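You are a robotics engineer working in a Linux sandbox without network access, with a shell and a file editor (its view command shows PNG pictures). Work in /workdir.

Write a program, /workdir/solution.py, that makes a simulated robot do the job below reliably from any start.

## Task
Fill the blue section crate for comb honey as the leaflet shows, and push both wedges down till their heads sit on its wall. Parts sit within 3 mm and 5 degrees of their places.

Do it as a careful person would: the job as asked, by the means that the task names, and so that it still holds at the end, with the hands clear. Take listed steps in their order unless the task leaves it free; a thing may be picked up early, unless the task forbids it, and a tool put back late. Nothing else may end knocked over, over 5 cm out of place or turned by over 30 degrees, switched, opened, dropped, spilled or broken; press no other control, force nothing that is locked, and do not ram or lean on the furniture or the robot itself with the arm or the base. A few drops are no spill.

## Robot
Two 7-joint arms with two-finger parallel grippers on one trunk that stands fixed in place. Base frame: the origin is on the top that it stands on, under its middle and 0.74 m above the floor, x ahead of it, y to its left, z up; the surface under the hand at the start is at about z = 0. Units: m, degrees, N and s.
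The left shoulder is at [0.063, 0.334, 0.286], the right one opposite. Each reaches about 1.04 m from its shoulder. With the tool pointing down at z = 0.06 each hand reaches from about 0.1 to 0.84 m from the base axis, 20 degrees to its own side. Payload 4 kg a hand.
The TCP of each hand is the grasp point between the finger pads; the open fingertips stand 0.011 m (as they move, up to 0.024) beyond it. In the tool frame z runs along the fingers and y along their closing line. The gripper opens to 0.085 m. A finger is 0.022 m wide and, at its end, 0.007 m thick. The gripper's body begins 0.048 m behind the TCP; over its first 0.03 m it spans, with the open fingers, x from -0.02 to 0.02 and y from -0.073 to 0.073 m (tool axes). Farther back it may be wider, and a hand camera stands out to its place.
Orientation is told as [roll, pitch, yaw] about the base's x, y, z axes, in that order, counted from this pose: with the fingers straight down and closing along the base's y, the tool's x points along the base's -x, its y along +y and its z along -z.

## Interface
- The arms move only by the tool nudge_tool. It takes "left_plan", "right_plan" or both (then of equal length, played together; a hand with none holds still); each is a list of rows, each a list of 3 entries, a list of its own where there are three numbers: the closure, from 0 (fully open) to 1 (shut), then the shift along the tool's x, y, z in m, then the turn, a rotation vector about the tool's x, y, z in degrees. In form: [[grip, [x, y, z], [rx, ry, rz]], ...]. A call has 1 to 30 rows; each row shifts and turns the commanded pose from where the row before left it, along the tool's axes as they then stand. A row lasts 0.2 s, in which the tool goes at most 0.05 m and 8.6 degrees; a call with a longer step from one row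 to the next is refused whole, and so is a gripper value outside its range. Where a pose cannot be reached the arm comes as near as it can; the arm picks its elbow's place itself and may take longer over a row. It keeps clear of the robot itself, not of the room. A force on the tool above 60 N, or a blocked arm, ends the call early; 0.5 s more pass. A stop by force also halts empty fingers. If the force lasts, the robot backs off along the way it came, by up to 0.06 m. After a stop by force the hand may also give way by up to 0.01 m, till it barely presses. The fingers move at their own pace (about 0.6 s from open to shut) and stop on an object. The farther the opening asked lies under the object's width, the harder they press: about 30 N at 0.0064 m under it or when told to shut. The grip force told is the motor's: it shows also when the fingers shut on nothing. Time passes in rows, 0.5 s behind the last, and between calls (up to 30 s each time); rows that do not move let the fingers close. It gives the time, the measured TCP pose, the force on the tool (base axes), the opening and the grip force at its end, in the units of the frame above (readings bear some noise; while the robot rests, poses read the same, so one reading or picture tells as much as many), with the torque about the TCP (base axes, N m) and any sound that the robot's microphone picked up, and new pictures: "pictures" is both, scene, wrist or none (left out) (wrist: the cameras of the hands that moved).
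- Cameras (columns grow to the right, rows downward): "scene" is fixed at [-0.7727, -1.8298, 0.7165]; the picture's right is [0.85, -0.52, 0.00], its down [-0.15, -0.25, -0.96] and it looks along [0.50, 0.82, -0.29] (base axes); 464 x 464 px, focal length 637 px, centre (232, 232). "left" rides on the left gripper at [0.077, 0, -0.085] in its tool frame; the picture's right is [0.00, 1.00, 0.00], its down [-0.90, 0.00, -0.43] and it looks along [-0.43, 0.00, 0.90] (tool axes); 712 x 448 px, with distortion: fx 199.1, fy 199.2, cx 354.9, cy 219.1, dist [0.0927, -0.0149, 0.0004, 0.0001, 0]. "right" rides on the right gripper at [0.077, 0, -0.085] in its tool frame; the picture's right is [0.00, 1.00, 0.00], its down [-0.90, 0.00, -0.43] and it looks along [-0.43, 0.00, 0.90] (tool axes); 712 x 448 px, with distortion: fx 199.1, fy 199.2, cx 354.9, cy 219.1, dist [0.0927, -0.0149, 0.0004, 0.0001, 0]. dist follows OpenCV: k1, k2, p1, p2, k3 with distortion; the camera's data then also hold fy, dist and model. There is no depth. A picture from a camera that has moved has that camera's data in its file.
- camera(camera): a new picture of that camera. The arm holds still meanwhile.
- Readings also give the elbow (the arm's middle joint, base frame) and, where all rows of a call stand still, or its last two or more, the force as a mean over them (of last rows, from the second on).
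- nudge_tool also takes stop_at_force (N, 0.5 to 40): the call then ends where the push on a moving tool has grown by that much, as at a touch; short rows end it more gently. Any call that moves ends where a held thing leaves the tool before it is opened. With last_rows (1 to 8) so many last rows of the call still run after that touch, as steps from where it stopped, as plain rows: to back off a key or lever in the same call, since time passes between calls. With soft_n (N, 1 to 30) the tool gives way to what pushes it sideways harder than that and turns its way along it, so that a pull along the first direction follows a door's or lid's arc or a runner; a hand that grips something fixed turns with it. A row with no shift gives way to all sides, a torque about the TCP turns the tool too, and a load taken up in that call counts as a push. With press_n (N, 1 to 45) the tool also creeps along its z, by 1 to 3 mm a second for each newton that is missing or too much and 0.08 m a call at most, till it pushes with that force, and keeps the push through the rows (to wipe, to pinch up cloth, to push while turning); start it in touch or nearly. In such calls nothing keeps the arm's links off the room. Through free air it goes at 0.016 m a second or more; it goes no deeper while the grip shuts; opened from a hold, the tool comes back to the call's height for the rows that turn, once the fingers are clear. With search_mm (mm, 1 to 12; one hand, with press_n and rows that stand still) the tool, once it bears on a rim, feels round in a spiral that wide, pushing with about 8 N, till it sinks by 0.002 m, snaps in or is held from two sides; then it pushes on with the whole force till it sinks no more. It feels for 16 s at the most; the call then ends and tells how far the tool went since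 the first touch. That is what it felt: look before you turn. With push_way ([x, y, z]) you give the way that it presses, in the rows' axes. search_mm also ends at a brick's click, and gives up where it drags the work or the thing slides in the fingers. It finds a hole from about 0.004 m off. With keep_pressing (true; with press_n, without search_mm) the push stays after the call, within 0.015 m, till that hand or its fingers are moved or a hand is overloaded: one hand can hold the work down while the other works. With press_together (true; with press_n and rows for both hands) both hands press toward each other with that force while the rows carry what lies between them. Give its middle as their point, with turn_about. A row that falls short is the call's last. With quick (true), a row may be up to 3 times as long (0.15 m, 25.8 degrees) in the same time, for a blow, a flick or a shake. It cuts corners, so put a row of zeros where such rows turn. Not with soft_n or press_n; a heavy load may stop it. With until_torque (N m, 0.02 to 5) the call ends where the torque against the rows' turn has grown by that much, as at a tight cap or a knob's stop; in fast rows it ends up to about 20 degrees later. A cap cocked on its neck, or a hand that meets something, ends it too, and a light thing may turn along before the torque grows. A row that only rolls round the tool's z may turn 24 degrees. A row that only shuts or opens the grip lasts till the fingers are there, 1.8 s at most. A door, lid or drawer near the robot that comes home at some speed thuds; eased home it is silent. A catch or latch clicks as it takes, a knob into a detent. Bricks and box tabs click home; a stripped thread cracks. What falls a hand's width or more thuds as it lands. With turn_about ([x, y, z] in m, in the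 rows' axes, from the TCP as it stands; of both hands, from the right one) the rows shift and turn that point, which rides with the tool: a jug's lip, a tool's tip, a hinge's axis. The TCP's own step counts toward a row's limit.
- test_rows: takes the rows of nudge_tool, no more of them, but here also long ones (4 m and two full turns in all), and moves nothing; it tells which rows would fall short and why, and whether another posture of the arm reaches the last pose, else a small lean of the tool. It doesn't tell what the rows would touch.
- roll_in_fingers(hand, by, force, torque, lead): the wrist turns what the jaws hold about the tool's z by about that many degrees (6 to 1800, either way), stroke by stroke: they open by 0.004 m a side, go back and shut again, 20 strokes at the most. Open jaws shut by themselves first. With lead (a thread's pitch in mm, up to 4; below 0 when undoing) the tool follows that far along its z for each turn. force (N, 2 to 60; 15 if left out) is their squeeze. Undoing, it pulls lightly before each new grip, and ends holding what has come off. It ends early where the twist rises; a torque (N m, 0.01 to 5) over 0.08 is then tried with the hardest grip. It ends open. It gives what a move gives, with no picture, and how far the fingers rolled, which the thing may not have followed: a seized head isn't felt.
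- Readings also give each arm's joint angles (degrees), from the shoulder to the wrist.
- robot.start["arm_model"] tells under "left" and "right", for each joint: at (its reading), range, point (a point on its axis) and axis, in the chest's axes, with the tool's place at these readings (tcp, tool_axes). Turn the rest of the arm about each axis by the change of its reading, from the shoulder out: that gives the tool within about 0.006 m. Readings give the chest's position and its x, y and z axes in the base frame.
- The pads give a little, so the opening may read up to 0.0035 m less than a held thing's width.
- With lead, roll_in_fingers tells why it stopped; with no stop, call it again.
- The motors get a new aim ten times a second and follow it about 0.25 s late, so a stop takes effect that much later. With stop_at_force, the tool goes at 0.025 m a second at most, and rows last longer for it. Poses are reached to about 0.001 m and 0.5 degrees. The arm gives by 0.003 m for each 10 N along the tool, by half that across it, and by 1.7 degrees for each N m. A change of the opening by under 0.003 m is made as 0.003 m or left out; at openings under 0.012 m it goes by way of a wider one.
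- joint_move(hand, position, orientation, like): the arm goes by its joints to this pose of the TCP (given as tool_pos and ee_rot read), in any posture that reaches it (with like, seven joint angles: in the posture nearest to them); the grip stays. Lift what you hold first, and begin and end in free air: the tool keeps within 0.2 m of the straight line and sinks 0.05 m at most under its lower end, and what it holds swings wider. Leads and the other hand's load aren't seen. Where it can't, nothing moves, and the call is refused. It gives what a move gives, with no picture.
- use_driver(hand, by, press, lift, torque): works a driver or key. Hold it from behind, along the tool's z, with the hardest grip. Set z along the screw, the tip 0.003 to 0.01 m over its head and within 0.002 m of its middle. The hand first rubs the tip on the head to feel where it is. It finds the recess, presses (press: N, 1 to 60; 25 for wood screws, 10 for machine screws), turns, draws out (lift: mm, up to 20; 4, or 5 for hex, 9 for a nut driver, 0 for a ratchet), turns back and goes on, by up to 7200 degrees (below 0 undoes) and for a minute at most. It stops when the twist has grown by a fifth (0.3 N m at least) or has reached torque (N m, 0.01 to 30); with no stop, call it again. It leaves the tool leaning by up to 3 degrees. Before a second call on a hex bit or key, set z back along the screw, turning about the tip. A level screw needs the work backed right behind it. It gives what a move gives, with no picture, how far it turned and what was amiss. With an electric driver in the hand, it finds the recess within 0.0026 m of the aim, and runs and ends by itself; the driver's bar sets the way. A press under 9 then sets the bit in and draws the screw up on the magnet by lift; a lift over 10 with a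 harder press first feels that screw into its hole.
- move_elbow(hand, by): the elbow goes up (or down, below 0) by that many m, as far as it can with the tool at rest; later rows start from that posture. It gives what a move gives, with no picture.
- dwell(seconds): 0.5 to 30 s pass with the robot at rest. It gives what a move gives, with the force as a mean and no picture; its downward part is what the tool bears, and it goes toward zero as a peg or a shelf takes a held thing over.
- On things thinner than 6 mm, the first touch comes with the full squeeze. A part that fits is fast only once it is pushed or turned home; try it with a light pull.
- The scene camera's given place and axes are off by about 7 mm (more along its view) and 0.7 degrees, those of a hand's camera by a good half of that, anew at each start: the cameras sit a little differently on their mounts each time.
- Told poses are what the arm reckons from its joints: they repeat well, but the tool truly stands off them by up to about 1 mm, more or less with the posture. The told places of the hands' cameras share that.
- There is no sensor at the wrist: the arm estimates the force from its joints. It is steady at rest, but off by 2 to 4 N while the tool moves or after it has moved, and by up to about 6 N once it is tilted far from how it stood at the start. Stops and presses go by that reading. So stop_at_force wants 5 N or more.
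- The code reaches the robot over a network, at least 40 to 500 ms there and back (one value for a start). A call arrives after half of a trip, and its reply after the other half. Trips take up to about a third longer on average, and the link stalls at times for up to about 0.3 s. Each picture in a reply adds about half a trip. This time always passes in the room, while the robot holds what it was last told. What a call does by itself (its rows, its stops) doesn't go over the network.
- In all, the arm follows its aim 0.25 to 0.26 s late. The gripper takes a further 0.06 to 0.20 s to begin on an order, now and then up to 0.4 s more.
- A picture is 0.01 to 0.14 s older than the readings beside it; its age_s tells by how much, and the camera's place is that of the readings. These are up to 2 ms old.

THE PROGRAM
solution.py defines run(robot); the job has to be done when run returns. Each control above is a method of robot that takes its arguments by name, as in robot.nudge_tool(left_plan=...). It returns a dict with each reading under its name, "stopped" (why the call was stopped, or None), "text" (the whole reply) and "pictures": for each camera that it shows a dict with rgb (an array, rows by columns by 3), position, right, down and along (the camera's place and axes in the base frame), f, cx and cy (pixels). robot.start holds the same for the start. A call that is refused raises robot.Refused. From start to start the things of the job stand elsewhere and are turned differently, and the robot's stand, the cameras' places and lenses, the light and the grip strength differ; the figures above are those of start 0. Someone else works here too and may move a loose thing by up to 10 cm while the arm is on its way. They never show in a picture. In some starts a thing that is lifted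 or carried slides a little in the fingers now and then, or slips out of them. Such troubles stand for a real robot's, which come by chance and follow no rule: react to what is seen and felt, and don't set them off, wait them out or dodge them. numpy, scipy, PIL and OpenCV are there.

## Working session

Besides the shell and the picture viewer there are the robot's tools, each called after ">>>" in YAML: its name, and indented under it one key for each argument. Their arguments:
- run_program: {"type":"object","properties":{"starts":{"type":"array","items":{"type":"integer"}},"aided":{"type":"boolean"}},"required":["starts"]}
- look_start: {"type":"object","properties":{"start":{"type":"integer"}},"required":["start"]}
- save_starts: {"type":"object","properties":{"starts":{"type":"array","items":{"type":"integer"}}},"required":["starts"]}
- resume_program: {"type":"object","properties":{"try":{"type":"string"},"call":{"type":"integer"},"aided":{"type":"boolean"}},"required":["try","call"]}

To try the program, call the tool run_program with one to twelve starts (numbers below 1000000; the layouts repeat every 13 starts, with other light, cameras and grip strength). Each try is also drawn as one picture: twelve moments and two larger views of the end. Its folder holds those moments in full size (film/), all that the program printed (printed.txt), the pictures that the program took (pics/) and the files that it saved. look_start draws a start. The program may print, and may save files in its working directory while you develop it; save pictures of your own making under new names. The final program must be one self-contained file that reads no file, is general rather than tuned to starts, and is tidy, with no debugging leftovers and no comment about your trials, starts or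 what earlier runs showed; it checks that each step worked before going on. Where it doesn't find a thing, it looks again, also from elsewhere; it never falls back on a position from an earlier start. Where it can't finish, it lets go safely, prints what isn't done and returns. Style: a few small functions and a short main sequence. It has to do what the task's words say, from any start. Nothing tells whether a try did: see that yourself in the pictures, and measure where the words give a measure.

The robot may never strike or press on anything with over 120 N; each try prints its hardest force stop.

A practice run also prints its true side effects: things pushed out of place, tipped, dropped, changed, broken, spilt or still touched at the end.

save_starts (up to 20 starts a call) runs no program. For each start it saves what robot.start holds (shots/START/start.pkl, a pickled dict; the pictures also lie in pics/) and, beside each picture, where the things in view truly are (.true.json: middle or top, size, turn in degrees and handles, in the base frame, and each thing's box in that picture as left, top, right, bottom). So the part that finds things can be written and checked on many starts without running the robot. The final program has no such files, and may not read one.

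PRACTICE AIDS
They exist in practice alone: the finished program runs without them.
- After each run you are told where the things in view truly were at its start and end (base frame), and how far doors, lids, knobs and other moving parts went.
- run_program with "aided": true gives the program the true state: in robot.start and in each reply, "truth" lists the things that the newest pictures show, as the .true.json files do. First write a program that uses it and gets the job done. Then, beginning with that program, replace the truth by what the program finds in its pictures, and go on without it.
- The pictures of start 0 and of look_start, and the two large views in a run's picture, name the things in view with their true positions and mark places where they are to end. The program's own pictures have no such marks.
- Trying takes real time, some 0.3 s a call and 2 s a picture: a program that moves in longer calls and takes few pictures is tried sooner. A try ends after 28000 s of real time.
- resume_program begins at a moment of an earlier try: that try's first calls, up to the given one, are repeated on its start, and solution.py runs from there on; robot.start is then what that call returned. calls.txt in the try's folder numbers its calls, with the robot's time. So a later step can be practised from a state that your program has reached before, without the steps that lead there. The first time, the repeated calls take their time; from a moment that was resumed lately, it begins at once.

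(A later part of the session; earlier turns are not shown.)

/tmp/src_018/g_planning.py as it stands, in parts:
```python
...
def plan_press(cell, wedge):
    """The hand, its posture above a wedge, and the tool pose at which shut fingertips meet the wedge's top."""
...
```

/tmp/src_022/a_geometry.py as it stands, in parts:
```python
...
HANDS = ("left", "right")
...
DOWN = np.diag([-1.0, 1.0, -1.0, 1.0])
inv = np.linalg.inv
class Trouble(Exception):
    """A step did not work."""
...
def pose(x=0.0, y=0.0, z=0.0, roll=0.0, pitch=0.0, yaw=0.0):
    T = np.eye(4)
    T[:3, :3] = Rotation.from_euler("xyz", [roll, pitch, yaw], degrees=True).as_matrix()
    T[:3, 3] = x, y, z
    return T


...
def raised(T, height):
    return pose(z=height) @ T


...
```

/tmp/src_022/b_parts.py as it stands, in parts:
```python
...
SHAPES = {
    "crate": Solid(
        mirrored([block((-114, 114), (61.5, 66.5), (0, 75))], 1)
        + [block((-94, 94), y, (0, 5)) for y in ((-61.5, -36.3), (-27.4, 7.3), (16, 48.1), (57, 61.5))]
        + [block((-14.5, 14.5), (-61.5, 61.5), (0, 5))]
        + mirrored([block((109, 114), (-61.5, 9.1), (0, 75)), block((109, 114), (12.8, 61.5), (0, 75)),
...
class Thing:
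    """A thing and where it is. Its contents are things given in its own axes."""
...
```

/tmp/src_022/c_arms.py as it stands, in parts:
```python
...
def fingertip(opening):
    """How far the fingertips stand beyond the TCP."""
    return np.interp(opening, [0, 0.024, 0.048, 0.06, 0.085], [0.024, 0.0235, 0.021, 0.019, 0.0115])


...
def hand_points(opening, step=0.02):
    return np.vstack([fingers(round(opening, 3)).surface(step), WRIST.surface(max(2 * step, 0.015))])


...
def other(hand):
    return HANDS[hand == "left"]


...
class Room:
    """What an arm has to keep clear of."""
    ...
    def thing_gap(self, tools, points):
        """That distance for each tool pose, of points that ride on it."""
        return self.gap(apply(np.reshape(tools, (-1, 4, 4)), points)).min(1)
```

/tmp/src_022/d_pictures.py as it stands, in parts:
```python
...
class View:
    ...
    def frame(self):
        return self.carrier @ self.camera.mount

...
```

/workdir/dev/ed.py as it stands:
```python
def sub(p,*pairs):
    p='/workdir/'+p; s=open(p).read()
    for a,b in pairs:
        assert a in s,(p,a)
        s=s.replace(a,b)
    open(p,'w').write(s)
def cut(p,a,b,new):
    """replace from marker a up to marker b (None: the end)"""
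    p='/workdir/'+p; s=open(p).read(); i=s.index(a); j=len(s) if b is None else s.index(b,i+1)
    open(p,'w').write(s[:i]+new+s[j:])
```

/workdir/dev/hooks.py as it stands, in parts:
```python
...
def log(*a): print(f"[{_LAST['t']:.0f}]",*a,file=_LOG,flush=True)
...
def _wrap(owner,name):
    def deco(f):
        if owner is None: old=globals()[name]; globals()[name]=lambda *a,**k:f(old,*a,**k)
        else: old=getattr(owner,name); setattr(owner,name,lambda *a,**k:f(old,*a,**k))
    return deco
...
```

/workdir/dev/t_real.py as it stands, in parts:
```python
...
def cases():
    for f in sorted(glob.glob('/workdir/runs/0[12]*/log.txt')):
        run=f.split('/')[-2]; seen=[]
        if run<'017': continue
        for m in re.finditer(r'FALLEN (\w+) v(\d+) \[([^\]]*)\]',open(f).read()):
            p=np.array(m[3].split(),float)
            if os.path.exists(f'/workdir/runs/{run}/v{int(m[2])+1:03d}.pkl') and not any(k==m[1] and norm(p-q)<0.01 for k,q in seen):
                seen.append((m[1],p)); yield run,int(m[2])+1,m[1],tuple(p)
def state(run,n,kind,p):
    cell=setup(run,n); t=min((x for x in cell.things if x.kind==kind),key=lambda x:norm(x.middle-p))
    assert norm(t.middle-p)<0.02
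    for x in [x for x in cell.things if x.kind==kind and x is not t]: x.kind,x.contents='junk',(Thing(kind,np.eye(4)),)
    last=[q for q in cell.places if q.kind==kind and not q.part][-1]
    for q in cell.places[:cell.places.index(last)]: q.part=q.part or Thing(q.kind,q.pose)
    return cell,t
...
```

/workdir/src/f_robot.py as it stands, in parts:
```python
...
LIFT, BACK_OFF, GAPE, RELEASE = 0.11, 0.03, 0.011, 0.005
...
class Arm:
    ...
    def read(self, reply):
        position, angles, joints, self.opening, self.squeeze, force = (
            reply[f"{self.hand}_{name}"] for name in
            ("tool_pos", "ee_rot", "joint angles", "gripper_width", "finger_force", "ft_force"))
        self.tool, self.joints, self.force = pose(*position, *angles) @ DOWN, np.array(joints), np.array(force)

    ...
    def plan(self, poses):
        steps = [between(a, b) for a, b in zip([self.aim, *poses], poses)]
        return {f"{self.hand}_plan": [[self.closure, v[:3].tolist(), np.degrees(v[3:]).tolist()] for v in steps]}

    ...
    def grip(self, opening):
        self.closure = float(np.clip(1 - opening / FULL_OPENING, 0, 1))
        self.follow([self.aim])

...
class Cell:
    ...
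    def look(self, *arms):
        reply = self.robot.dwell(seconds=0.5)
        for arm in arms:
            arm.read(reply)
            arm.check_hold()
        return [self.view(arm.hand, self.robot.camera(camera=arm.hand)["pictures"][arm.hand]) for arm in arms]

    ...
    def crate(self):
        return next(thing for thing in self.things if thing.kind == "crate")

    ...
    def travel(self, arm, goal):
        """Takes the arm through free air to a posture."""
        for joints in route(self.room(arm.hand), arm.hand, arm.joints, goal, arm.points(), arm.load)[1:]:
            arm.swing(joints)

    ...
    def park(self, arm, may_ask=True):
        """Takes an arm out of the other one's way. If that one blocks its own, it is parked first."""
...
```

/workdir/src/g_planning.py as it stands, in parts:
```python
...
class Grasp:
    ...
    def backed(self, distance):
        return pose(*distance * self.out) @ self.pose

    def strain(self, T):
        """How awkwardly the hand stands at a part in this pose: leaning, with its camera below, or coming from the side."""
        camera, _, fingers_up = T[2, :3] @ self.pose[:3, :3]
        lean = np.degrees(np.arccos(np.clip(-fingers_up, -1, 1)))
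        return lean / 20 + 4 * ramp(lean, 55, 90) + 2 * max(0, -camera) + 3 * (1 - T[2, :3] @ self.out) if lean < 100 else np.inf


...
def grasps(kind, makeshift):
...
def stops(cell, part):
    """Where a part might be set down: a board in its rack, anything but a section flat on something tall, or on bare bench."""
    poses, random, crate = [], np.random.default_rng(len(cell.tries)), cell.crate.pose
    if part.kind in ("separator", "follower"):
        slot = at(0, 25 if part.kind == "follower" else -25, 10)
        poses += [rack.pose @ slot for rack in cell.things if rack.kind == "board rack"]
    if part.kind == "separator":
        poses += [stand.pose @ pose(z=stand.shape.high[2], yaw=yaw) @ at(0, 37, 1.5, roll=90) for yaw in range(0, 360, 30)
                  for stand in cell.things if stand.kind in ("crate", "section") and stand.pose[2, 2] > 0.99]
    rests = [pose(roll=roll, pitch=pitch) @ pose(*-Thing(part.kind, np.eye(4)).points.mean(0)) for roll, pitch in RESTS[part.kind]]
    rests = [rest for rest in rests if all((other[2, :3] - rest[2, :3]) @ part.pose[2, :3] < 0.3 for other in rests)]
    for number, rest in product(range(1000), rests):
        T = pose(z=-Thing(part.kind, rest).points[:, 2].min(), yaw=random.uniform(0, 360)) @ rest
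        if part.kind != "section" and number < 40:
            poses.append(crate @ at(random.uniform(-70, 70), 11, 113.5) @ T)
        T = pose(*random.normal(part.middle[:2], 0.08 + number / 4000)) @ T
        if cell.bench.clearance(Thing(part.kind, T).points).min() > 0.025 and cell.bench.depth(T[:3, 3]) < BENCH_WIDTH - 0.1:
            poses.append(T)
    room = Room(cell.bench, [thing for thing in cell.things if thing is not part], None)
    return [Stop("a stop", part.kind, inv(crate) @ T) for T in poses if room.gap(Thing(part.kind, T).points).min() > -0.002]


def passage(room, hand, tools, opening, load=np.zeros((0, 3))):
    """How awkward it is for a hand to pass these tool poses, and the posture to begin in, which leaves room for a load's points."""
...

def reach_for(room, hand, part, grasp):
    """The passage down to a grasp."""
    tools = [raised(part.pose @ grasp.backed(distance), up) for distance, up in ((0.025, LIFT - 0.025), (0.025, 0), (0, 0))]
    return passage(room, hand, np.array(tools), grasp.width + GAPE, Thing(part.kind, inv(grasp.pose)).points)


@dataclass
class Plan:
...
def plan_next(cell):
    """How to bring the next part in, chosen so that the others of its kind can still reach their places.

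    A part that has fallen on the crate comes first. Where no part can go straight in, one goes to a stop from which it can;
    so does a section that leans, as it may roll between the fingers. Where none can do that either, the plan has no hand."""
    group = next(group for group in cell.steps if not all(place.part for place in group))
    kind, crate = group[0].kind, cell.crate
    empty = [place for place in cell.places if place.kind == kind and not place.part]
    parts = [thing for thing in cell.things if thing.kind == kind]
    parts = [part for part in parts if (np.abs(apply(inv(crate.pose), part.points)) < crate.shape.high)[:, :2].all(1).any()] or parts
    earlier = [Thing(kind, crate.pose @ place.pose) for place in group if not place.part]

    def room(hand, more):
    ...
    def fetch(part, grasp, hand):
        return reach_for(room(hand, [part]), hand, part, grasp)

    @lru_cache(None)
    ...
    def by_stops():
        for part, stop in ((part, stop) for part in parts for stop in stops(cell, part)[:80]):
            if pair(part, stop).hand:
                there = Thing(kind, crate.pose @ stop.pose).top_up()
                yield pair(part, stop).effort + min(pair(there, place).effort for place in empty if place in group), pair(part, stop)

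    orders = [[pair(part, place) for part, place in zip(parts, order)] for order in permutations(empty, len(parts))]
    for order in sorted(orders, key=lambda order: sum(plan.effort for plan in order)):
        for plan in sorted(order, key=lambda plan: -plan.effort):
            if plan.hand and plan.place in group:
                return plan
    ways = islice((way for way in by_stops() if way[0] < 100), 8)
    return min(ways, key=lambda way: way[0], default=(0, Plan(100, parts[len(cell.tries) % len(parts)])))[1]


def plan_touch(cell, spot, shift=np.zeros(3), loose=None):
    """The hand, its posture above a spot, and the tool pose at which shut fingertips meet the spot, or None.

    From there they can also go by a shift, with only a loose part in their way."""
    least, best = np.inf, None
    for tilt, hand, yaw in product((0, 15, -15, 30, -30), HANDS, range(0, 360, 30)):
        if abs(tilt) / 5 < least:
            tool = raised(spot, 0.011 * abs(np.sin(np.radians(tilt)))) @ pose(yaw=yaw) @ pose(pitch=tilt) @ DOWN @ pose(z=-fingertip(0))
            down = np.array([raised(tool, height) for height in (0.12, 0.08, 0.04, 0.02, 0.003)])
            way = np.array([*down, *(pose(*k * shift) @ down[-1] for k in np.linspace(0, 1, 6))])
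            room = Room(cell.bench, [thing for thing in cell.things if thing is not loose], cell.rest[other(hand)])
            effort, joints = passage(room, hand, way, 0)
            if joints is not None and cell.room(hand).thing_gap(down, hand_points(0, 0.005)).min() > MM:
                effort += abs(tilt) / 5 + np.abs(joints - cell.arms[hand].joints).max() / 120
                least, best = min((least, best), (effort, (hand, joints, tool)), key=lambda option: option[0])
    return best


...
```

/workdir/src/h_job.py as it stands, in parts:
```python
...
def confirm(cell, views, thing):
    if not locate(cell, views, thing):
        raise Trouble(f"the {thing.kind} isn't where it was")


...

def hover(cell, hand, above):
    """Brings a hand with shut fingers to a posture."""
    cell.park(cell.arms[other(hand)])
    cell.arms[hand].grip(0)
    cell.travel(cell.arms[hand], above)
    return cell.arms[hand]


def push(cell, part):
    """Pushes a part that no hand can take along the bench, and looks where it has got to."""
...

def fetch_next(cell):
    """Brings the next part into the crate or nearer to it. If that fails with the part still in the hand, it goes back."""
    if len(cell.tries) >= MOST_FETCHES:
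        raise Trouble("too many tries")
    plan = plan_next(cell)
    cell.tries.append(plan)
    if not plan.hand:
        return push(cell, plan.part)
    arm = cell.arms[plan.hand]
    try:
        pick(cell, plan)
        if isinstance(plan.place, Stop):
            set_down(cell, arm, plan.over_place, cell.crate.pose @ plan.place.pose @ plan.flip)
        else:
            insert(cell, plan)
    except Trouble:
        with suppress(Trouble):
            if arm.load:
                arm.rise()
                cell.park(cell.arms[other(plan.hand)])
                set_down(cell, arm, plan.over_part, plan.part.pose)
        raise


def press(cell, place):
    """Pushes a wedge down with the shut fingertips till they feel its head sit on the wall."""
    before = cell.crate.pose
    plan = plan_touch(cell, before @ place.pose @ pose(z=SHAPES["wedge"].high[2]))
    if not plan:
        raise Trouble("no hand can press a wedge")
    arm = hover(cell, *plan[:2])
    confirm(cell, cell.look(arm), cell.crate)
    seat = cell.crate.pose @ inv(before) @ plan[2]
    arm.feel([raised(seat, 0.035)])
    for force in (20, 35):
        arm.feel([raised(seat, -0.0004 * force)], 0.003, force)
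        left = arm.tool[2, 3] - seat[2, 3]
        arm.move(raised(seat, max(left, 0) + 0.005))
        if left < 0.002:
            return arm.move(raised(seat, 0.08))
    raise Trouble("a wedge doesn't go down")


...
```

View /tmp/m.png

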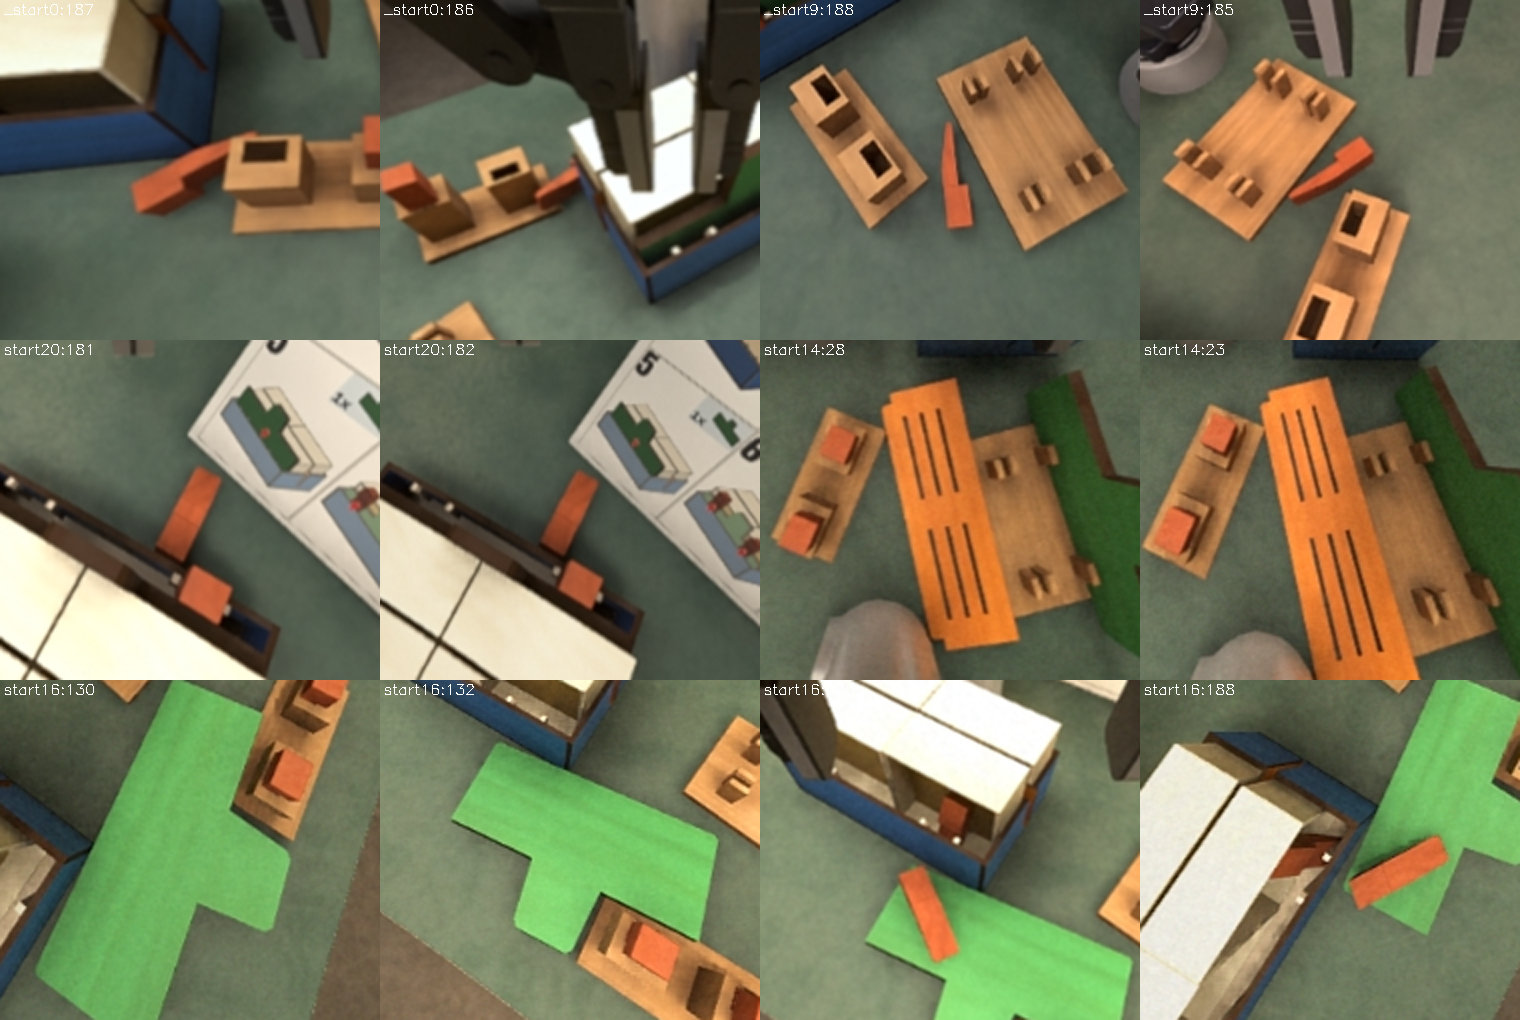

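```bash
cd /workdir; cat > dev/t_why3.py <<'E'
exec(open('/workdir/dev/t_real.py').read().split("if __name__")[0])
from collections import Counter
def why(a):
    cell,t=state(*a); out=[f'{a[:3]} pose {t.pose[:3,3].round(3)} axes z {t.pose[2,:3].round(2)}']
    G=grasps(t.kind,False)+grasps(t.kind,True); C=Counter(); ok=[]
    for n,g in enumerate(G):
        if g.strain(t.pose)>20: continue
        for hand in HANDS:
            room=Room(cell.bench,cell.things,cell.rest[other(hand)])
            tools=np.array([raised(t.pose @ g.backed(d), up) for d, up in ((0.025, LIFT - 0.025), (0.025, 0), (0, 0))])
            gap=room.thing_gap(tools,hand_points(g.width+GAPE,0.005)).min()
            e=reach_for(room,hand,t,g)[0] if gap>0.001 else np.inf
            key=(n>=len(grasps(t.kind,False)),round(g.width*1000),tuple(g.out.round().astype(int).tolist()))
            C[key+('things' if gap<=0.001 else 'robot' if e>99 else 'ok'+hand[0],)]+=1
            if e<99: ok.append((round(e+g.strain(t.pose)+g.effort,1),hand[0],key))
    out+=[f'   {k} {v}' for k,v in sorted(C.items()) if k[-1]!='things']; out.append(str(sorted(ok)[:3]))
    out.append(f'stops {len(stops(cell,t))}')
    return '\n'.join(out)
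C=list(cases())
with Pool(2) as p:
    for l in p.imap(why,[C[i] for i in eval(sys.argv[1])]): print(l,flush=True)
E
OMP_NUM_THREADS=1 python dev/t_why3.py "[2,18,33,53,57]"; tail -n +65 /tmp/real.txt
```

```text
('018_start0', 187, 'wedge') pose [ 0.147 -0.531  0.025] axes z [ 0.98  0.   -0.17]
   (True, 20, (1, 0, 0), 'robot') 6
[]
stops 141
('018_start9', 189, 'wedge') pose [ 0.201 -0.076  0.012] axes z [ 1.   -0.01  0.  ]
   (False, 20, (0, 0, 1), 'okl') 10
   (False, 20, (0, 0, 1), 'okr') 14
   (False, 20, (0, 0, 1), 'robot') 8
   (False, 20, (1, 0, 0), 'okl') 9
   (False, 20, (1, 0, 0), 'okr') 11
   (False, 20, (1, 0, 0), 'robot') 4
   (True, 20, (1, 0, 0), 'okl') 12
   (True, 20, (1, 0, 0), 'okr') 12
   (True, 20, (1, 0, 0), 'robot') 8
[(np.float64(1.0), 'l', (False, 20, (1, 0, 0))), (np.float64(1.5), 'l', (False, 20, (1, 0, 0))), (np.float64(1.7), 'l', (False, 20, (1, 0, 0)))]
stops 193
('019_start20', 185, 'wedge') pose [0.333 0.393 0.001] axes z [0.01 0.99 0.16]
[]
stops 236
('023_start14', 31, 'separator') pose [ 0.083 -0.211  0.002] axes z [-0.   -0.99  0.15]
[]
stops 56
('023_start16', 134, 'follower') pose [ 0.274 -0.153  0.005] axes z [-0.   -0.99  0.13]
[]
stops 49
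```

```bash
cd /workdir; cat > dev/t_why4.py <<'E'
exec(open('/workdir/dev/t_real.py').read().split("if __name__")[0])
from collections import Counter
a=list(cases())[int(sys.argv[1])]
cell,t=state(*a); crate=cell.crate
place=[p for p in cell.places if not p.part][0]; print(place.pose[:3,3],crate.pose[:3].round(2), cell.bench.frame[:3].round(2))
for g in grasps('wedge',False):
    for hand in HANDS:
        room=Room(cell.bench,[x for x in cell.things if x is not t],cell.rest[other(hand)])
        legs, leaving = (place.tools(g.backed(distance)) for distance in (0, BACK_OFF))
        tools = crate.pose @ np.array([leg[0] for leg in legs[:-1]] + legs[-1] + leaving[-1])
        e=passage(room, hand, tools, g.width + RELEASE, Thing('wedge', inv(g.pose)).points)[0]
        if e<99 and g.width<0.022: print(hand,g.width,g.out.round(),'fingers',g.pose[:3,2].round(2),'cam',g.pose[:3,0].round(1),round(e,1))
E
OMP_NUM_THREADS=1 python dev/t_why4.py 18
```

```text
[ 0.065 -0.06   0.023] [[-0.99  0.1   0.    0.25]
 [-0.1  -0.99 -0.   -0.28]
 [ 0.   -0.    1.    0.  ]] [[ 1.    0.    0.   -0.24]
 [-0.    1.    0.    0.  ]
 [ 0.    0.    1.    0.  ]]
left 0.02 [0. 0. 1.] fingers [ 0.64  0.   -0.77] cam [-0.8  0.  -0.6] 2.4
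right 0.02 [0. 0. 1.] fingers [ 0.64  0.   -0.77] cam [-0.8  0.  -0.6] 2.4
left 0.02 [0. 0. 1.] fingers [ 0.64  0.   -0.77] cam [ 0.8 -0.   0.6] 2.4
right 0.02 [0. 0. 1.] fingers [ 0.64  0.   -0.77] cam [ 0.8 -0.   0.6] 4.4
left 0.02 [0. 0. 1.] fingers [ 0.5   0.   -0.87] cam [-0.9  0.  -0.5] 2.8
right 0.02 [0. 0. 1.] fingers [ 0.5   0.   -0.87] cam [-0.9  0.  -0.5] 2.8
left 0.02 [0. 0. 1.] fingers [ 0.5   0.   -0.87] cam [-0.9  0.  -0.5] 0.8
right 0.02 [0. 0. 1.] fingers [ 0.5   0.   -0.87] cam [-0.9  0.  -0.5] 0.8
left 0.02 [0. 0. 1.] fingers [ 0.5   0.   -0.87] cam [ 0.9 -0.   0.5] 3.1
right 0.02 [0. 0. 1.] fingers [ 0.5   0.   -0.87] cam [ 0.9 -0.   0.5] 5.1
left 0.02 [0. 0. 1.] fingers [ 0.5   0.   -0.87] cam [ 0.9 -0.   0.5] 1.1
right 0.02 [0. 0. 1.] fingers [ 0.5   0.   -0.87] cam [ 0.9 -0.   0.5] 3.1
left 0.02 [0. 0. 1.] fingers [ 0.34  0.   -0.94] cam [-0.9  0.  -0.3] 2.8
right 0.02 [0. 0. 1.] fingers [ 0.34  0.   -0.94] cam [-0.9  0.  -0.3] 4.3
left 0.02 [0. 0. 1.] fingers [ 0.34  0.   -0.94] cam [-0.9  0.  -0.3] 0.8
right 0.02 [0. 0. 1.] fingers [ 0.34  0.   -0.94] cam [-0.9  0.  -0.3] 2.2
left 0.02 [0. 0. 1.] fingers [ 0.34  0.   -0.94] cam [ 0.9 -0.   0.3] 5.2
right 0.02 [0. 0. 1.] fingers [ 0.34  0.   -0.94] cam [ 0.9 -0.   0.3] 7.1
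left 0.02 [0. 0. 1.] fingers [ 0.34  0.   -0.94] cam [ 0.9 -0.   0.3] 3.2
right 0.02 [0. 0. 1.] fingers [ 0.34  0.   -0.94] cam [ 0.9 -0.   0.3] 5.0
left 0.02 [0. 0. 1.] fingers [ 0.17  0.   -0.98] cam [-1.   0.  -0.2] 3.0
left 0.02 [0. 0. 1.] fingers [ 0.17  0.   -0.98] cam [-1.   0.  -0.2] 1.0
left 0.02 [0. 0. 1.] fingers [ 0.17  0.   -0.98] cam [ 1.  -0.   0.2] 6.8
left 0.02 [0. 0. 1.] fingers [ 0.17  0.   -0.98] cam [ 1.  -0.   0.2] 4.8
left 0.02 [0. 0. 1.] fingers [ 0.  0. -1.] cam [-1.  0.  0.] 2.9
```

```bash
cd /workdir; tail -n +65 /tmp/real.txt; cp -r src /tmp/src_023; cat dev/ed.py dev/build.py; awk 'length>130 {print FILENAME":"FNR": "length}' src/*.py | wc -l; awk 'length>120 {print FILENAME":"FNR": "length}' src/*.py | wc -l; cat dev/hooks.py; cat dev/slips.py
```

```text
63 ('023_start18', 152, 'wedge') [0.46 0.33 0.01] up [ 0. -1. -0.]: STOP z124 l e1 w24 lean 2>0 | in l e17 w24 lean 80>10 173s
64 ('023_start19', 27, 'separator') [ 0.26 -0.04  0.11] up [-0. -0.  1.]: in r e0 w3 lean 0>0 0s
65 ('023_start19', 82, 'section') [0.09 0.21 0.02] up [-0.  1.  0.]: STOP z53 l e17 w3 lean 40>50 | in l e6 w48 lean 20>20 23s
def sub(p,*pairs):
    p='/workdir/'+p; s=open(p).read()
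    for a,b in pairs:
        assert a in s,(p,a)
        s=s.replace(a,b)
    open(p,'w').write(s)
def cut(p,a,b,new):
    """replace from marker a up to marker b (None: the end)"""
    p='/workdir/'+p; s=open(p).read(); i=s.index(a); j=len(s) if b is None else s.index(b,i+1)
    open(p,'w').write(s[:i]+new+s[j:])
import glob,sys
s=''.join(open(f).read().rstrip('\n')+'\n\n' for f in sorted(glob.glob('/workdir/src/*.py'))).rstrip('\n')+'\n'
for f in sys.argv[1:]: s+=open('/workdir/dev/'+f+'.py').read()
open('/workdir/solution.py','w').write(s); compile(s,'s','exec'); print(len(s.split('\n')),'lines')
27
83

# ================================================================ dev hooks
import pickle as _pk, time as _tm, sys as _sys
np.set_printoptions(precision=3, suppress=True, linewidth=200, legacy='1.25')
_N=[0]; _T0=_tm.time(); _LAST={'t':0,'calls':0}; _LOG=open('log.txt','w')
def log(*a): print(f"[{_LAST['t']:.0f}]",*a,file=_LOG,flush=True)
def _md(v): return ' '.join(f'{x:.1f}' for x in np.r_[v[:3]*1000,np.degrees(v[3:])])
def _wrap(owner,name):
    def deco(f):
        if owner is None: old=globals()[name]; globals()[name]=lambda *a,**k:f(old,*a,**k)
        else: old=getattr(owner,name); setattr(owner,name,lambda *a,**k:f(old,*a,**k))
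    return deco
@_wrap(Cell,'view')
def _(old,self,name,picture):
    v=old(self,name,picture); v.n=_N[0]; _N[0]+=1; _LAST['cell']=self
    arms={h:dict(tool=a.tool,joints=a.joints,opening=a.opening,mount=a.camera.mount,cast=a.camera.cast,load=a.load and (a.load.kind,a.load.pose)) for h,a in self.arms.items()}
    _pk.dump(dict(name=name,picture=picture,arms=arms,things=[(t.kind,t.pose,[(c.kind,c.pose) for c in t.contents]) for t in self.things],bench=hasattr(self,'bench') and (self.bench.frame,self.bench.stations,self.bench.feet),truth=_LAST.get('truth'),t=_LAST['t']),open(f'v{v.n:03d}.pkl','wb'))
    return v
@_wrap(Cell,'look')
def _(old,self,*arm):
    class R:
        def __getattr__(s,n): return getattr(robot,n)
        def camera(s,**k):
            r=robot.camera(**k); _LAST['truth']=r.get('truth'); return r
    robot=self.robot; self.robot=R()
    try: return old(self,*arm)
    finally: self.robot=robot
@_wrap(Arm,'read')
def _(old,self,reply):
    old(self,reply); _LAST['t']=reply['time']
    if reply['stopped']: log('  STOP',self.hand,reply['stopped'],'tool',self.tool[:3,3],'F',self.force,'w',self.opening)
    for l in reply['text'].split('\n'):
        if any(k in l for k in('sound','thud','click','short','slip','left the')): log('  TEXT',l[:200])
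@_wrap(Cell,'travel')
def _(old,self,arm,goal):
    old(self,arm,goal); log('  travel',arm.hand,goal.round(),'off',(arm.joints-goal).round())
@_wrap(Arm,'swing')
def _(old,self,j):
    old(self,j)
    if norm(links(self.hand,self.joints)[0]-links(self.hand,j)[0])[0]>0.03: log('  SWING OFF',self.hand,j.round(),(self.joints-j).round())
@_wrap(Arm,'feel')
def _(old,self,goal,*a,**k):
    r=old(self,goal,*a,**k); log('  feel',r,'off',_md(between(goal[-1],self.tool)),'F',self.force); return r
@_wrap(Arm,'grip')
def _(old,self,w):
    old(self,w); log(f'  grip {w*1000:.1f} -> {self.opening*1000:.1f} {self.squeeze}N')
@_wrap(None,'examine')
def _(old,views,slacks,*a,**k):
    before={t:t.pose for t in slacks}; r=old(views,slacks,*a,**k); cell=_LAST['cell']
    if len(views)<=2:
        crate=next((t for t in slacks if t.kind=='crate'),None)
        log(f'  v{views[0].n}{"+"*(len(views)-1)}',' | '.join(f"{t.kind[:3]} {s:.2f} "+(f"at {_md(between(crate.pose,t.pose@pose(yaw=180*((inv(crate.pose)@t.pose)[0,0]<0))))} " if crate and t is not crate else '')+(f"moved {_md(between(before[t],t.pose))}" if len(slacks)==1 or (len(slacks)==2 and t is not crate) else '') for t,s in zip(slacks,r)))
    return r
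@_wrap(None,'plan_next')
def _(old,*a,**k):
    p=old(*a,**k)
    if not p.hand: log('PLAN none',p.part.kind,p.part.middle); return p
    log('PLAN',p.place.name,p.place.pose[:3,3],f'w{p.grasp.width*1000:.0f}',p.hand,f'effort {p.effort:.1f} part',p.part.pose[:3,3],'grasp',p.grasp.pose[:3,3],'z',p.grasp.pose[:3,2],'x',p.grasp.pose[:3,0],'real',round(_tm.time()-_T0),'cpu',round(_tm.process_time()),'MB',__import__('resource').getrusage(0).ru_maxrss//1000); return p
@_wrap(None,'seated')
def _(old,cell,views,place,lim):
    r=old(cell,views,place,lim); log('SEATED' if r else 'UNSEATED',place.kind,_md(between(place.pose,place.part.pose))); return r
@_wrap(None,'take_stock')
def _(old,cell):
    log('STOCK'); old(cell); log('  stock:',' | '.join(f'{t.kind} {t.pose[:3,3]} {np.degrees(np.arctan2(t.pose[1,0],t.pose[0,0])):.0f}'+(f' TILT {np.degrees(np.arccos(t.pose[2,2])):.0f}' if t.pose[2,2]<0.999 else '') for t in cell.things))
@_wrap(Trouble,'__init__')
def _(old,self,*a):
    old(self,*a); log('TROUBLE',*a)
@_wrap(None,'misfit')
def _(old,cell,eyes,goal):
    r=old(cell,eyes,goal); log(f'  misfit {r*1000:.1f}:',_md(between(cell.crate.pose@goal@pose(yaw=180*(goal[0,0]<0)),eyes[0].held().pose@pose(yaw=180*(goal[0,0]<0))))); return r
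@_wrap(None,'find_fallen')
def _(old,views,kind,*a):
    t=old(views,kind,*a); log('FALLEN',kind,f'v{views[-1].n}',t and f'{t.middle} up {t.pose[2,:3]} low {t.points[:,2].min():.4f}'); return t
@_wrap(None,'plan_touch')
def _(old,cell,spot,*a):
    r=old(cell,spot,*a)
    if a and r: log('PLAN push',spot[:3,3],a[0],r[0],'z',r[2][:3,2])
    return r

# ---- dev: lets parts slip on their way, to practise the recovery
_DROP={}
@_wrap(Cell,'travel')
def _(old,cell,arm,goal):
    k=sum(bool(p.part) for p in cell.places)+_DROP['skipped']
    if not (arm.load and k in _DROP['at']): return old(cell,arm,goal)
    _DROP['at'].remove(k); rnd=_DROP['rnd']
    way=joint_line(route(cell.room(arm.hand),arm.hand,arm.joints,goal,arm.points(),arm.load),1)
    i=min(int(rnd.uniform(0.03,0.8)*len(way)),len(way)-1); old(cell,arm,way[i])
    d=links(arm.hand,way[min(i+4,len(way)-1)])[2][0][:3,3]-arm.tool[:3,3]; d=unit(d)*0.006*(norm(d)>0.004)
    load,a=arm.load,arm.closure; log('DROP',load.kind,arm.held().middle); arm.load=None; arm.closure=max(0,1-(arm.opening+0.008+0.012*(load.kind=="separator"))/0.085)
    arm.follow([pose(*d*j)@arm.aim for j in (1,2,3,3,3,3,3)]); arm.load=load; arm.closure=a; arm.follow([arm.aim]); arm.follow([arm.aim])
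    raise Trouble('did not fall')
def run(robot):
    rnd=np.random.default_rng(int(abs(robot.start['left_tool_pos'][0]+robot.start['right_tool_pos'][1])*1e5)+SEED)
    _DROP.update(rnd=rnd,skipped=0,at={5,rnd.choice([6,7])}|({0} if rnd.random()<0.3 else set()),pushed=0)
    cell,troubles=Cell(robot,leaflet_steps()),[]
    while len(troubles)<12:
        try:
            take_stock(cell)
            flat=[t for t in cell.things if t.kind in PARTS and abs(t.pose[2,2])<0.3 and t.middle[2]<0.03]
            if flat and not _DROP['pushed']:
                _DROP['pushed']=1; a=flat[0].middle
                with suppress(Trouble): push(cell,flat[0]); log('PLAN pushed',a,'expected',flat[0].middle,'now',min((t.middle for t in cell.things if t.kind==flat[0].kind),key=lambda m:norm(m-a)))
            while not all(place.part for place in cell.places): fetch_next(cell)
            if not _DROP['skipped']:
                for place in cell.steps[-1]: press(cell,place)
                inspect(cell)
            return print('end, skipped',_DROP['skipped'])
        except Trouble as t:
            print('Trouble:',t); troubles.append(str(t)); free_hands(cell)
            empty=[p for p in cell.places if not p.part]
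            if empty and troubles[-2:]==[str(t)]*2 and 'slipped' not in str(t):
                p=empty[0]; log('SKIP',p.name); print('skip',p.name); _DROP['skipped']+=1; troubles.append(''); STOCK[p.kind]-=1
                cell.places.remove(p); [g.remove(p) for g in cell.steps if p in g]
                odd=[x for x in cell.things if x.kind==p.kind]
                if missing(cell,p.kind)<0:
                    x=min(odd,key=lambda x:x.pose[2,2]); x.kind,x.contents='junk',(Thing(p.kind,np.eye(4)),)
SHAPES['junk']=Solid([block((-1,1),(-1,1),(0,1))]); SEED=3
```

```bash
cd /workdir; kill -- -$(cat /tmp/bash_jobs.1000/f9210b9f6d49/pid) 2>/dev/null; cat > /tmp/e1.py <<'E'
exec(open('dev/ed.py').read())
cut('src/g_planning.py','def plan_touch(',None,'''def plan_press(cell, head):
    """The hand, its posture above a wedge, and the tool pose at which shut fingertips have its head where it belongs."""
    options = []
    for tilt, hand, yaw in product((0, 15, -15, 30, -30), HANDS, range(0, 360, 30)):
        if all(abs(tilt) / 5 < option[0] for option in options):
            tips = raised(head, 0.011 * abs(np.sin(np.radians(tilt)))) @ pose(yaw=yaw) @ pose(pitch=tilt)
            tool = tips @ DOWN @ pose(z=-fingertip(0))
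            way = np.array([raised(tool, height) for height in (0.12, 0.08, 0.04, 0.02, 0.003)])
            effort, joints = passage(Room(cell.bench, cell.things, cell.rest[other(hand)]), hand, way, 0)
            if joints is not None:
                options.append((effort + abs(tilt) / 5 + np.abs(joints - cell.arms[hand].joints).max() / 120, hand, joints, tool))
    if not options:
        raise Trouble("no hand can press a wedge")
    return min(options, key=lambda option: option[0])[1:]
''')
sub('src/g_planning.py',
('''def reach_for(room, hand, part, grasp):
    """The passage down to a grasp."""
    tools = [raised(part.pose @ grasp.backed(distance), up) for distance, up in ((0.025, LIFT - 0.025), (0.025, 0), (0, 0))]
    return passage(room, hand, np.array(tools), grasp.width + GAPE, Thing(part.kind, inv(grasp.pose)).points)


''',''),
('''        return reach_for(room(hand, [part]), hand, part, grasp)
''','''        tools = [raised(part.pose @ grasp.backed(back), up) for back, up in ((0.025, LIFT - 0.025), (0.025, 0), (0, 0))]
        return passage(room(hand, [part]), hand, np.array(tools), grasp.width + GAPE, Thing(kind, inv(grasp.pose)).points)
'''),
(' Where none can do that either, the plan has no hand.',''),
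('''    ways = islice((way for way in by_stops() if way[0] < 100), 8)
    return min(ways, key=lambda way: way[0], default=(0, Plan(100, parts[len(cell.tries) % len(parts)])))[1]
''','''    ways = list(islice((way for way in by_stops() if way[0] < 100), 8))
    if not ways:
        raise Trouble(f"no hand can take the {kind}")
    return min(ways, key=lambda way: way[0])[1]
'''),
('if all((other[2, :3] - rest[2, :3]) @ part.pose[2, :3] < 0.3 for other in rests)]','if all((rival[2, :3] - rest[2, :3]) @ part.pose[2, :3] < 0.3 for rival in rests)]'),
)
cut('src/h_job.py','def hover(','def fetch_next(','')
sub('src/h_job.py',
('''    if not plan.hand:
        return push(cell, plan.part)
''',''),
('''    plan = plan_touch(cell, before @ place.pose @ pose(z=SHAPES["wedge"].high[2]))
    if not plan:
        raise Trouble("no hand can press a wedge")
    arm = hover(cell, *plan[:2])
    confirm(cell, cell.look(arm), cell.crate)
    seat = cell.crate.pose @ inv(before) @ plan[2]
''','''    hand, above, seat = plan_press(cell, before @ place.pose @ pose(z=SHAPES["wedge"].high[2]))
    arm = cell.arms[hand]
    cell.park(cell.arms[other(hand)])
    arm.grip(0)
    cell.travel(arm, above)
    confirm(cell, cell.look(arm), cell.crate)
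    seat = cell.crate.pose @ inv(before) @ seat
'''))
cut('dev/hooks.py',"@_wrap(None,'plan_touch')",None,'')
sub('dev/hooks.py',("    if not p.hand: log('PLAN none',p.part.kind,p.part.middle); return p\n",""))
cut('dev/slips.py',"            flat=[t for","            while not all","")
E
python /tmp/e1.py; python dev/build.py; awk 'length>125 {print FILENAME":"FNR": "$0}' src/*.py; which pyflakes flake8 pylint ruff
```

```text
1704 lines
src/a_geometry.py:64:     return pose(*pivot) @ twist(np.r_[0, 0, 0, np.cross(axes[:, (direction @ axes).argmax()], direction)]) @ pose(*-pivot) @ T
src/b_parts.py:38:     return [turned(kind, pitch=pitch, yaw=yaw) for pitch in ((0, 90, 180, 270) if kind == "section" else (0,)) for yaw in (0, 180)]
src/b_parts.py:89:         return ndimage.map_coordinates(self.bare, (apply(inv(self.frame), points)[:, :2] + (0, CHART_REACH)).T / CHART_STEP, order=0)
src/b_parts.py:97:         return np.minimum(z, np.maximum(z - LEAFLET_HEIGHT, 0.94 * (depth - np.interp(along, self.stations, self.feet)) + 0.34 * z))
src/c_arms.py:88:     a, b, c, d, e = apply(T, np.array([[0, 0, -0.08], [0, 0.04, -0.05], [0, -0.04, -0.05], [0.08, 0, -0.09], [0.06, 0, -0.16]]))
src/c_arms.py:105:         """For each posture, the distance of arm, hand and load from the rest of the robot and the wall, and of the forearm from all."""
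src/c_arms.py:110:                              ((shoulder + 0.3 * (elbow - shoulder), elbow), (elbow, wrist), (wrist, wrist + 0.13 * T[:, :3, 2])))
src/d_pictures.py:23:     return {"greenish": ramp(u, 0.04, 0) * ramp(u, -0.36, -0.28) * ramp(v, -0.03, -0.08) * ramp(v, -0.42, -0.34) * ramp(light, 5.45, 5.35) * lit,
src/d_pictures.py:24:             "bench": ramp(np.abs(u - BENCH_SHADE[0]), 0.08, 0.06) * ramp(np.abs(v - BENCH_SHADE[1]), 0.08, 0.06) * (1 - bright) * lit,
src/d_pictures.py:29:             "cream": np.maximum(pale, ramp(u + 0.1 * bright, 0.01, 0.07) * ramp(u + 0.2 * v, 0.25, 0.17) * ramp(v, -0.08, -0.15) * lit),
src/d_pictures.py:53:         bent = np.stack([x * gain + 2 * p1 * x * y + p2 * (r + 2 * x * x), y * gain + 2 * p2 * x * y + p1 * (r + 2 * y * y)], -1)
src/d_pictures.py:78:         covered = own_hand.blocks_way(camera.mount[:3, 3], apply(camera.mount, rays)) if own_hand else np.zeros(len(rays), bool)
src/d_pictures.py:137:     strip, own = apply(bench.frame, plane(0.0, 0.01, (0.5, 0), (0.17, 1.2))), [view for view in views if view.camera is camera]
src/e_fitting.py:81:         columns = [np.r_[6 * things.index(t.thing) + np.arange(6), 6 * (len(things) + cameras.index(t.view.camera)) + np.arange(6)]
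src/e_fitting.py:103:     found, count = (sum(values) for values in zip((0, 0), *[(t.pull(np.zeros(12), 0.5)[1].sum(), t.weight.sum()) for t in traces if t.count]))
src/e_fitting.py:120:     A guess is things with their slacks, and the blurs to use. The farther from the first guess, the better a fit has to be."""
src/ea_finding.py:28:         distance = shape.distance(apply(pose(yaw=-yaw), plane(height, GRID, (GRID / 2,) * 2, (reach,) * 2)) * (1, 1, 0) + (0, 0, height))
src/ea_finding.py:47:     guesses = (T for T in candidates(views, model.kind, bench, centre, radius) if all(apart(T, thing.pose)[0] > 0.03 for thing in others))
src/ea_finding.py:75:         return Thing("board rack", pose(*(separator.pose[:3, 3] + across / 2)[:2], yaw=np.degrees(np.arctan2(along[1], along[0]))))
src/ea_finding.py:89:     """Poses, however turned, at which the colours suggest a fallen part. Random ones climb towards them; the worse drop out."""
src/ea_finding.py:91:     material, origin = {"section": "cream", "separator": "brown"}.get(kind, SIGNS[kind][0]), np.r_[np.subtract(centre, radius), -step]
src/ea_finding.py:93:         view.maps["odd"] = view.maps[material] * (0.65 + 0.35 * plain_bench(view, room)) - 1.5 * np.float32(view.maps["bench"])
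src/ea_finding.py:97:     inner, outer = (random.choice(points, 200) for points in (shape.surface(0.008), cloud[np.abs(shape.distance(cloud) - 0.011) < 0.004]))
src/ea_finding.py:102:     poses[:, :3, 3] = origin + step * np.transpose(np.unravel_index(random.choice(len(chance), 1600, p=chance / chance.sum()), field.shape))
src/ea_finding.py:107:             moves[:, :3, :3] @= Rotation.from_rotvec(2 * size / shape.radius * random.normal(size=(len(poses), 3))).as_matrix()
src/ea_finding.py:108:             seen = ndimage.map_coordinates(field, np.moveaxis(apply(moves, points) - origin, -1, 0) / step, order=1, cval=-0.5)
src/f_robot.py:109:             reply = self.robot.joint_move(hand=self.hand, position=goal[:3, 3].tolist(), orientation=angles.tolist(), like=joints.tolist())
src/f_robot.py:218:             rods += [(SHOULDER[hand] * (1, 1, 0), SHOULDER[hand], LINK_RADIUS)] + arm_rods(hand, arm.joints)[:2 if hand == name else 3]
src/f_robot.py:220:             return View(self.scene_camera, picture["rgb"], np.eye(4), [r for r in rods if r[0][2] < 0.8], None, hands.values())
src/f_robot.py:262:         return joints[(room.robot_gap(hand, joints, points) > 0.03) & (room.thing_gap(links(hand, joints)[2], points) > 0.04)]
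src/f_robot.py:267:         for joints in self.clear_postures(arm.hand, [lookout(arm.hand, a, 0.3, 0, 0.34) for a in (90, 75, 60, 45, 30, 105, 120, 15, 0)])[:1]:
src/f_robot.py:318:         """Postures from which an arm's camera sees a face from the side, the best first. Stages are pairs of room and target."""
src/f_robot.py:321:         tools[:, :3, :3] = Rotation.from_euler("zyz", random.uniform((0, 100, 0), (360, 180, 360), (len(tools), 3)), degrees=True).as_matrix()
src/g_planning.py:31:             return [[at(x, y - 4, 120)], [at(x, y - 4, 81), at(x, y + 3.3, 81)], [at(x, y + 3.3, 72), at(x, y + 0.6, z + 29)]]
src/g_planning.py:76:         return lean / 20 + 4 * ramp(lean, 55, 90) + 2 * max(0, -camera) + 3 * (1 - T[2, :3] @ self.out) if lean < 100 else np.inf
src/g_planning.py:87:              "separator": [(at(0, 1.5, 37, -90), 74, (4,), (0, 45, -45, 90, -90)), (at(118, 0, 55, pitch=90), 3, (22,), (0,))],
src/g_planning.py:90:              + [(side @ pose(roll=roll), width, (11,), (0,)) for side, width, _, _ in HOLDS["wedge"][2:] for roll in (20, -20)]}
src/g_planning.py:109:     """Where a part might be set down: a board in its rack, anything but a section flat on something tall, or on bare bench."""
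src/g_planning.py:117:     rests = [pose(roll=roll, pitch=pitch) @ pose(*-Thing(part.kind, np.eye(4)).points.mean(0)) for roll, pitch in RESTS[part.kind]]
src/g_planning.py:131:     """How awkward it is for a hand to pass these tool poses, and the posture to begin in, which leaves room for a load's points."""
src/g_planning.py:166:     parts = [part for part in parts if (np.abs(apply(inv(crate.pose), part.points)) < crate.shape.high)[:, :2].all(1).any()] or parts
src/g_planning.py:188:         options = grasps(kind, False) + grasps(kind, True) if isinstance(place, Stop) else [] if askew else grasps(kind, False)
src/g_planning.py:195:                 again = sum((apart(old.part.pose @ old.grasp.pose, part.pose @ grasp.pose) < (0.02, 25)).all() for old in cell.tries if old.hand == hand)
src/g_planning.py:196:                 plan = Plan(effort + first + second + swing + 5 * again, part, place, hand, grasp, pose(yaw=flip), over_part, over_place)
src/g_planning.py:204:                 yield pair(part, stop).effort + min(pair(there, place).effort for place in empty if place in group), pair(part, stop)
src/g_planning.py:227:                 options.append((effort + abs(tilt) / 5 + np.abs(joints - cell.arms[hand].joints).max() / 120, hand, joints, tool))
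src/h_job.py:65:         while missing(cell, kind) and not missing(cell, "crate") and (part := find_fallen(views, kind, cell.room("left"), spot)):
src/h_job.py:70:     """Looks the bench over. Forgets what isn't where it was, and searches for what is missing, if need be from other places."""
src/h_job.py:176:     """Takes the load through the legs of its way in, with a look after each. Tells whether it arrived; if not, it backs out."""
src/h_job.py:266:     """Measures the parts in the crate, except the separator, which the sections hide. A wedge that is amiss is to be set anew."""
src/h_job.py:300:     print("Not done:", ", ".join(place.name for place in cell.places if not place.part) or "seating all parts and the wedges")which: no pyflakes in (/usr/local/sbin:/usr/local/bin:/usr/sbin:/usr/bin:/sbin:/bin)
which: no flake8 in (/usr/local/sbin:/usr/local/bin:/usr/sbin:/usr/bin:/sbin:/bin)
which: no pylint in (/usr/local/sbin:/usr/local/bin:/usr/sbin:/usr/bin:/sbin:/bin)
which: no ruff in (/usr/local/sbin:/usr/local/bin:/usr/sbin:/usr/bin:/sbin:/bin)
```

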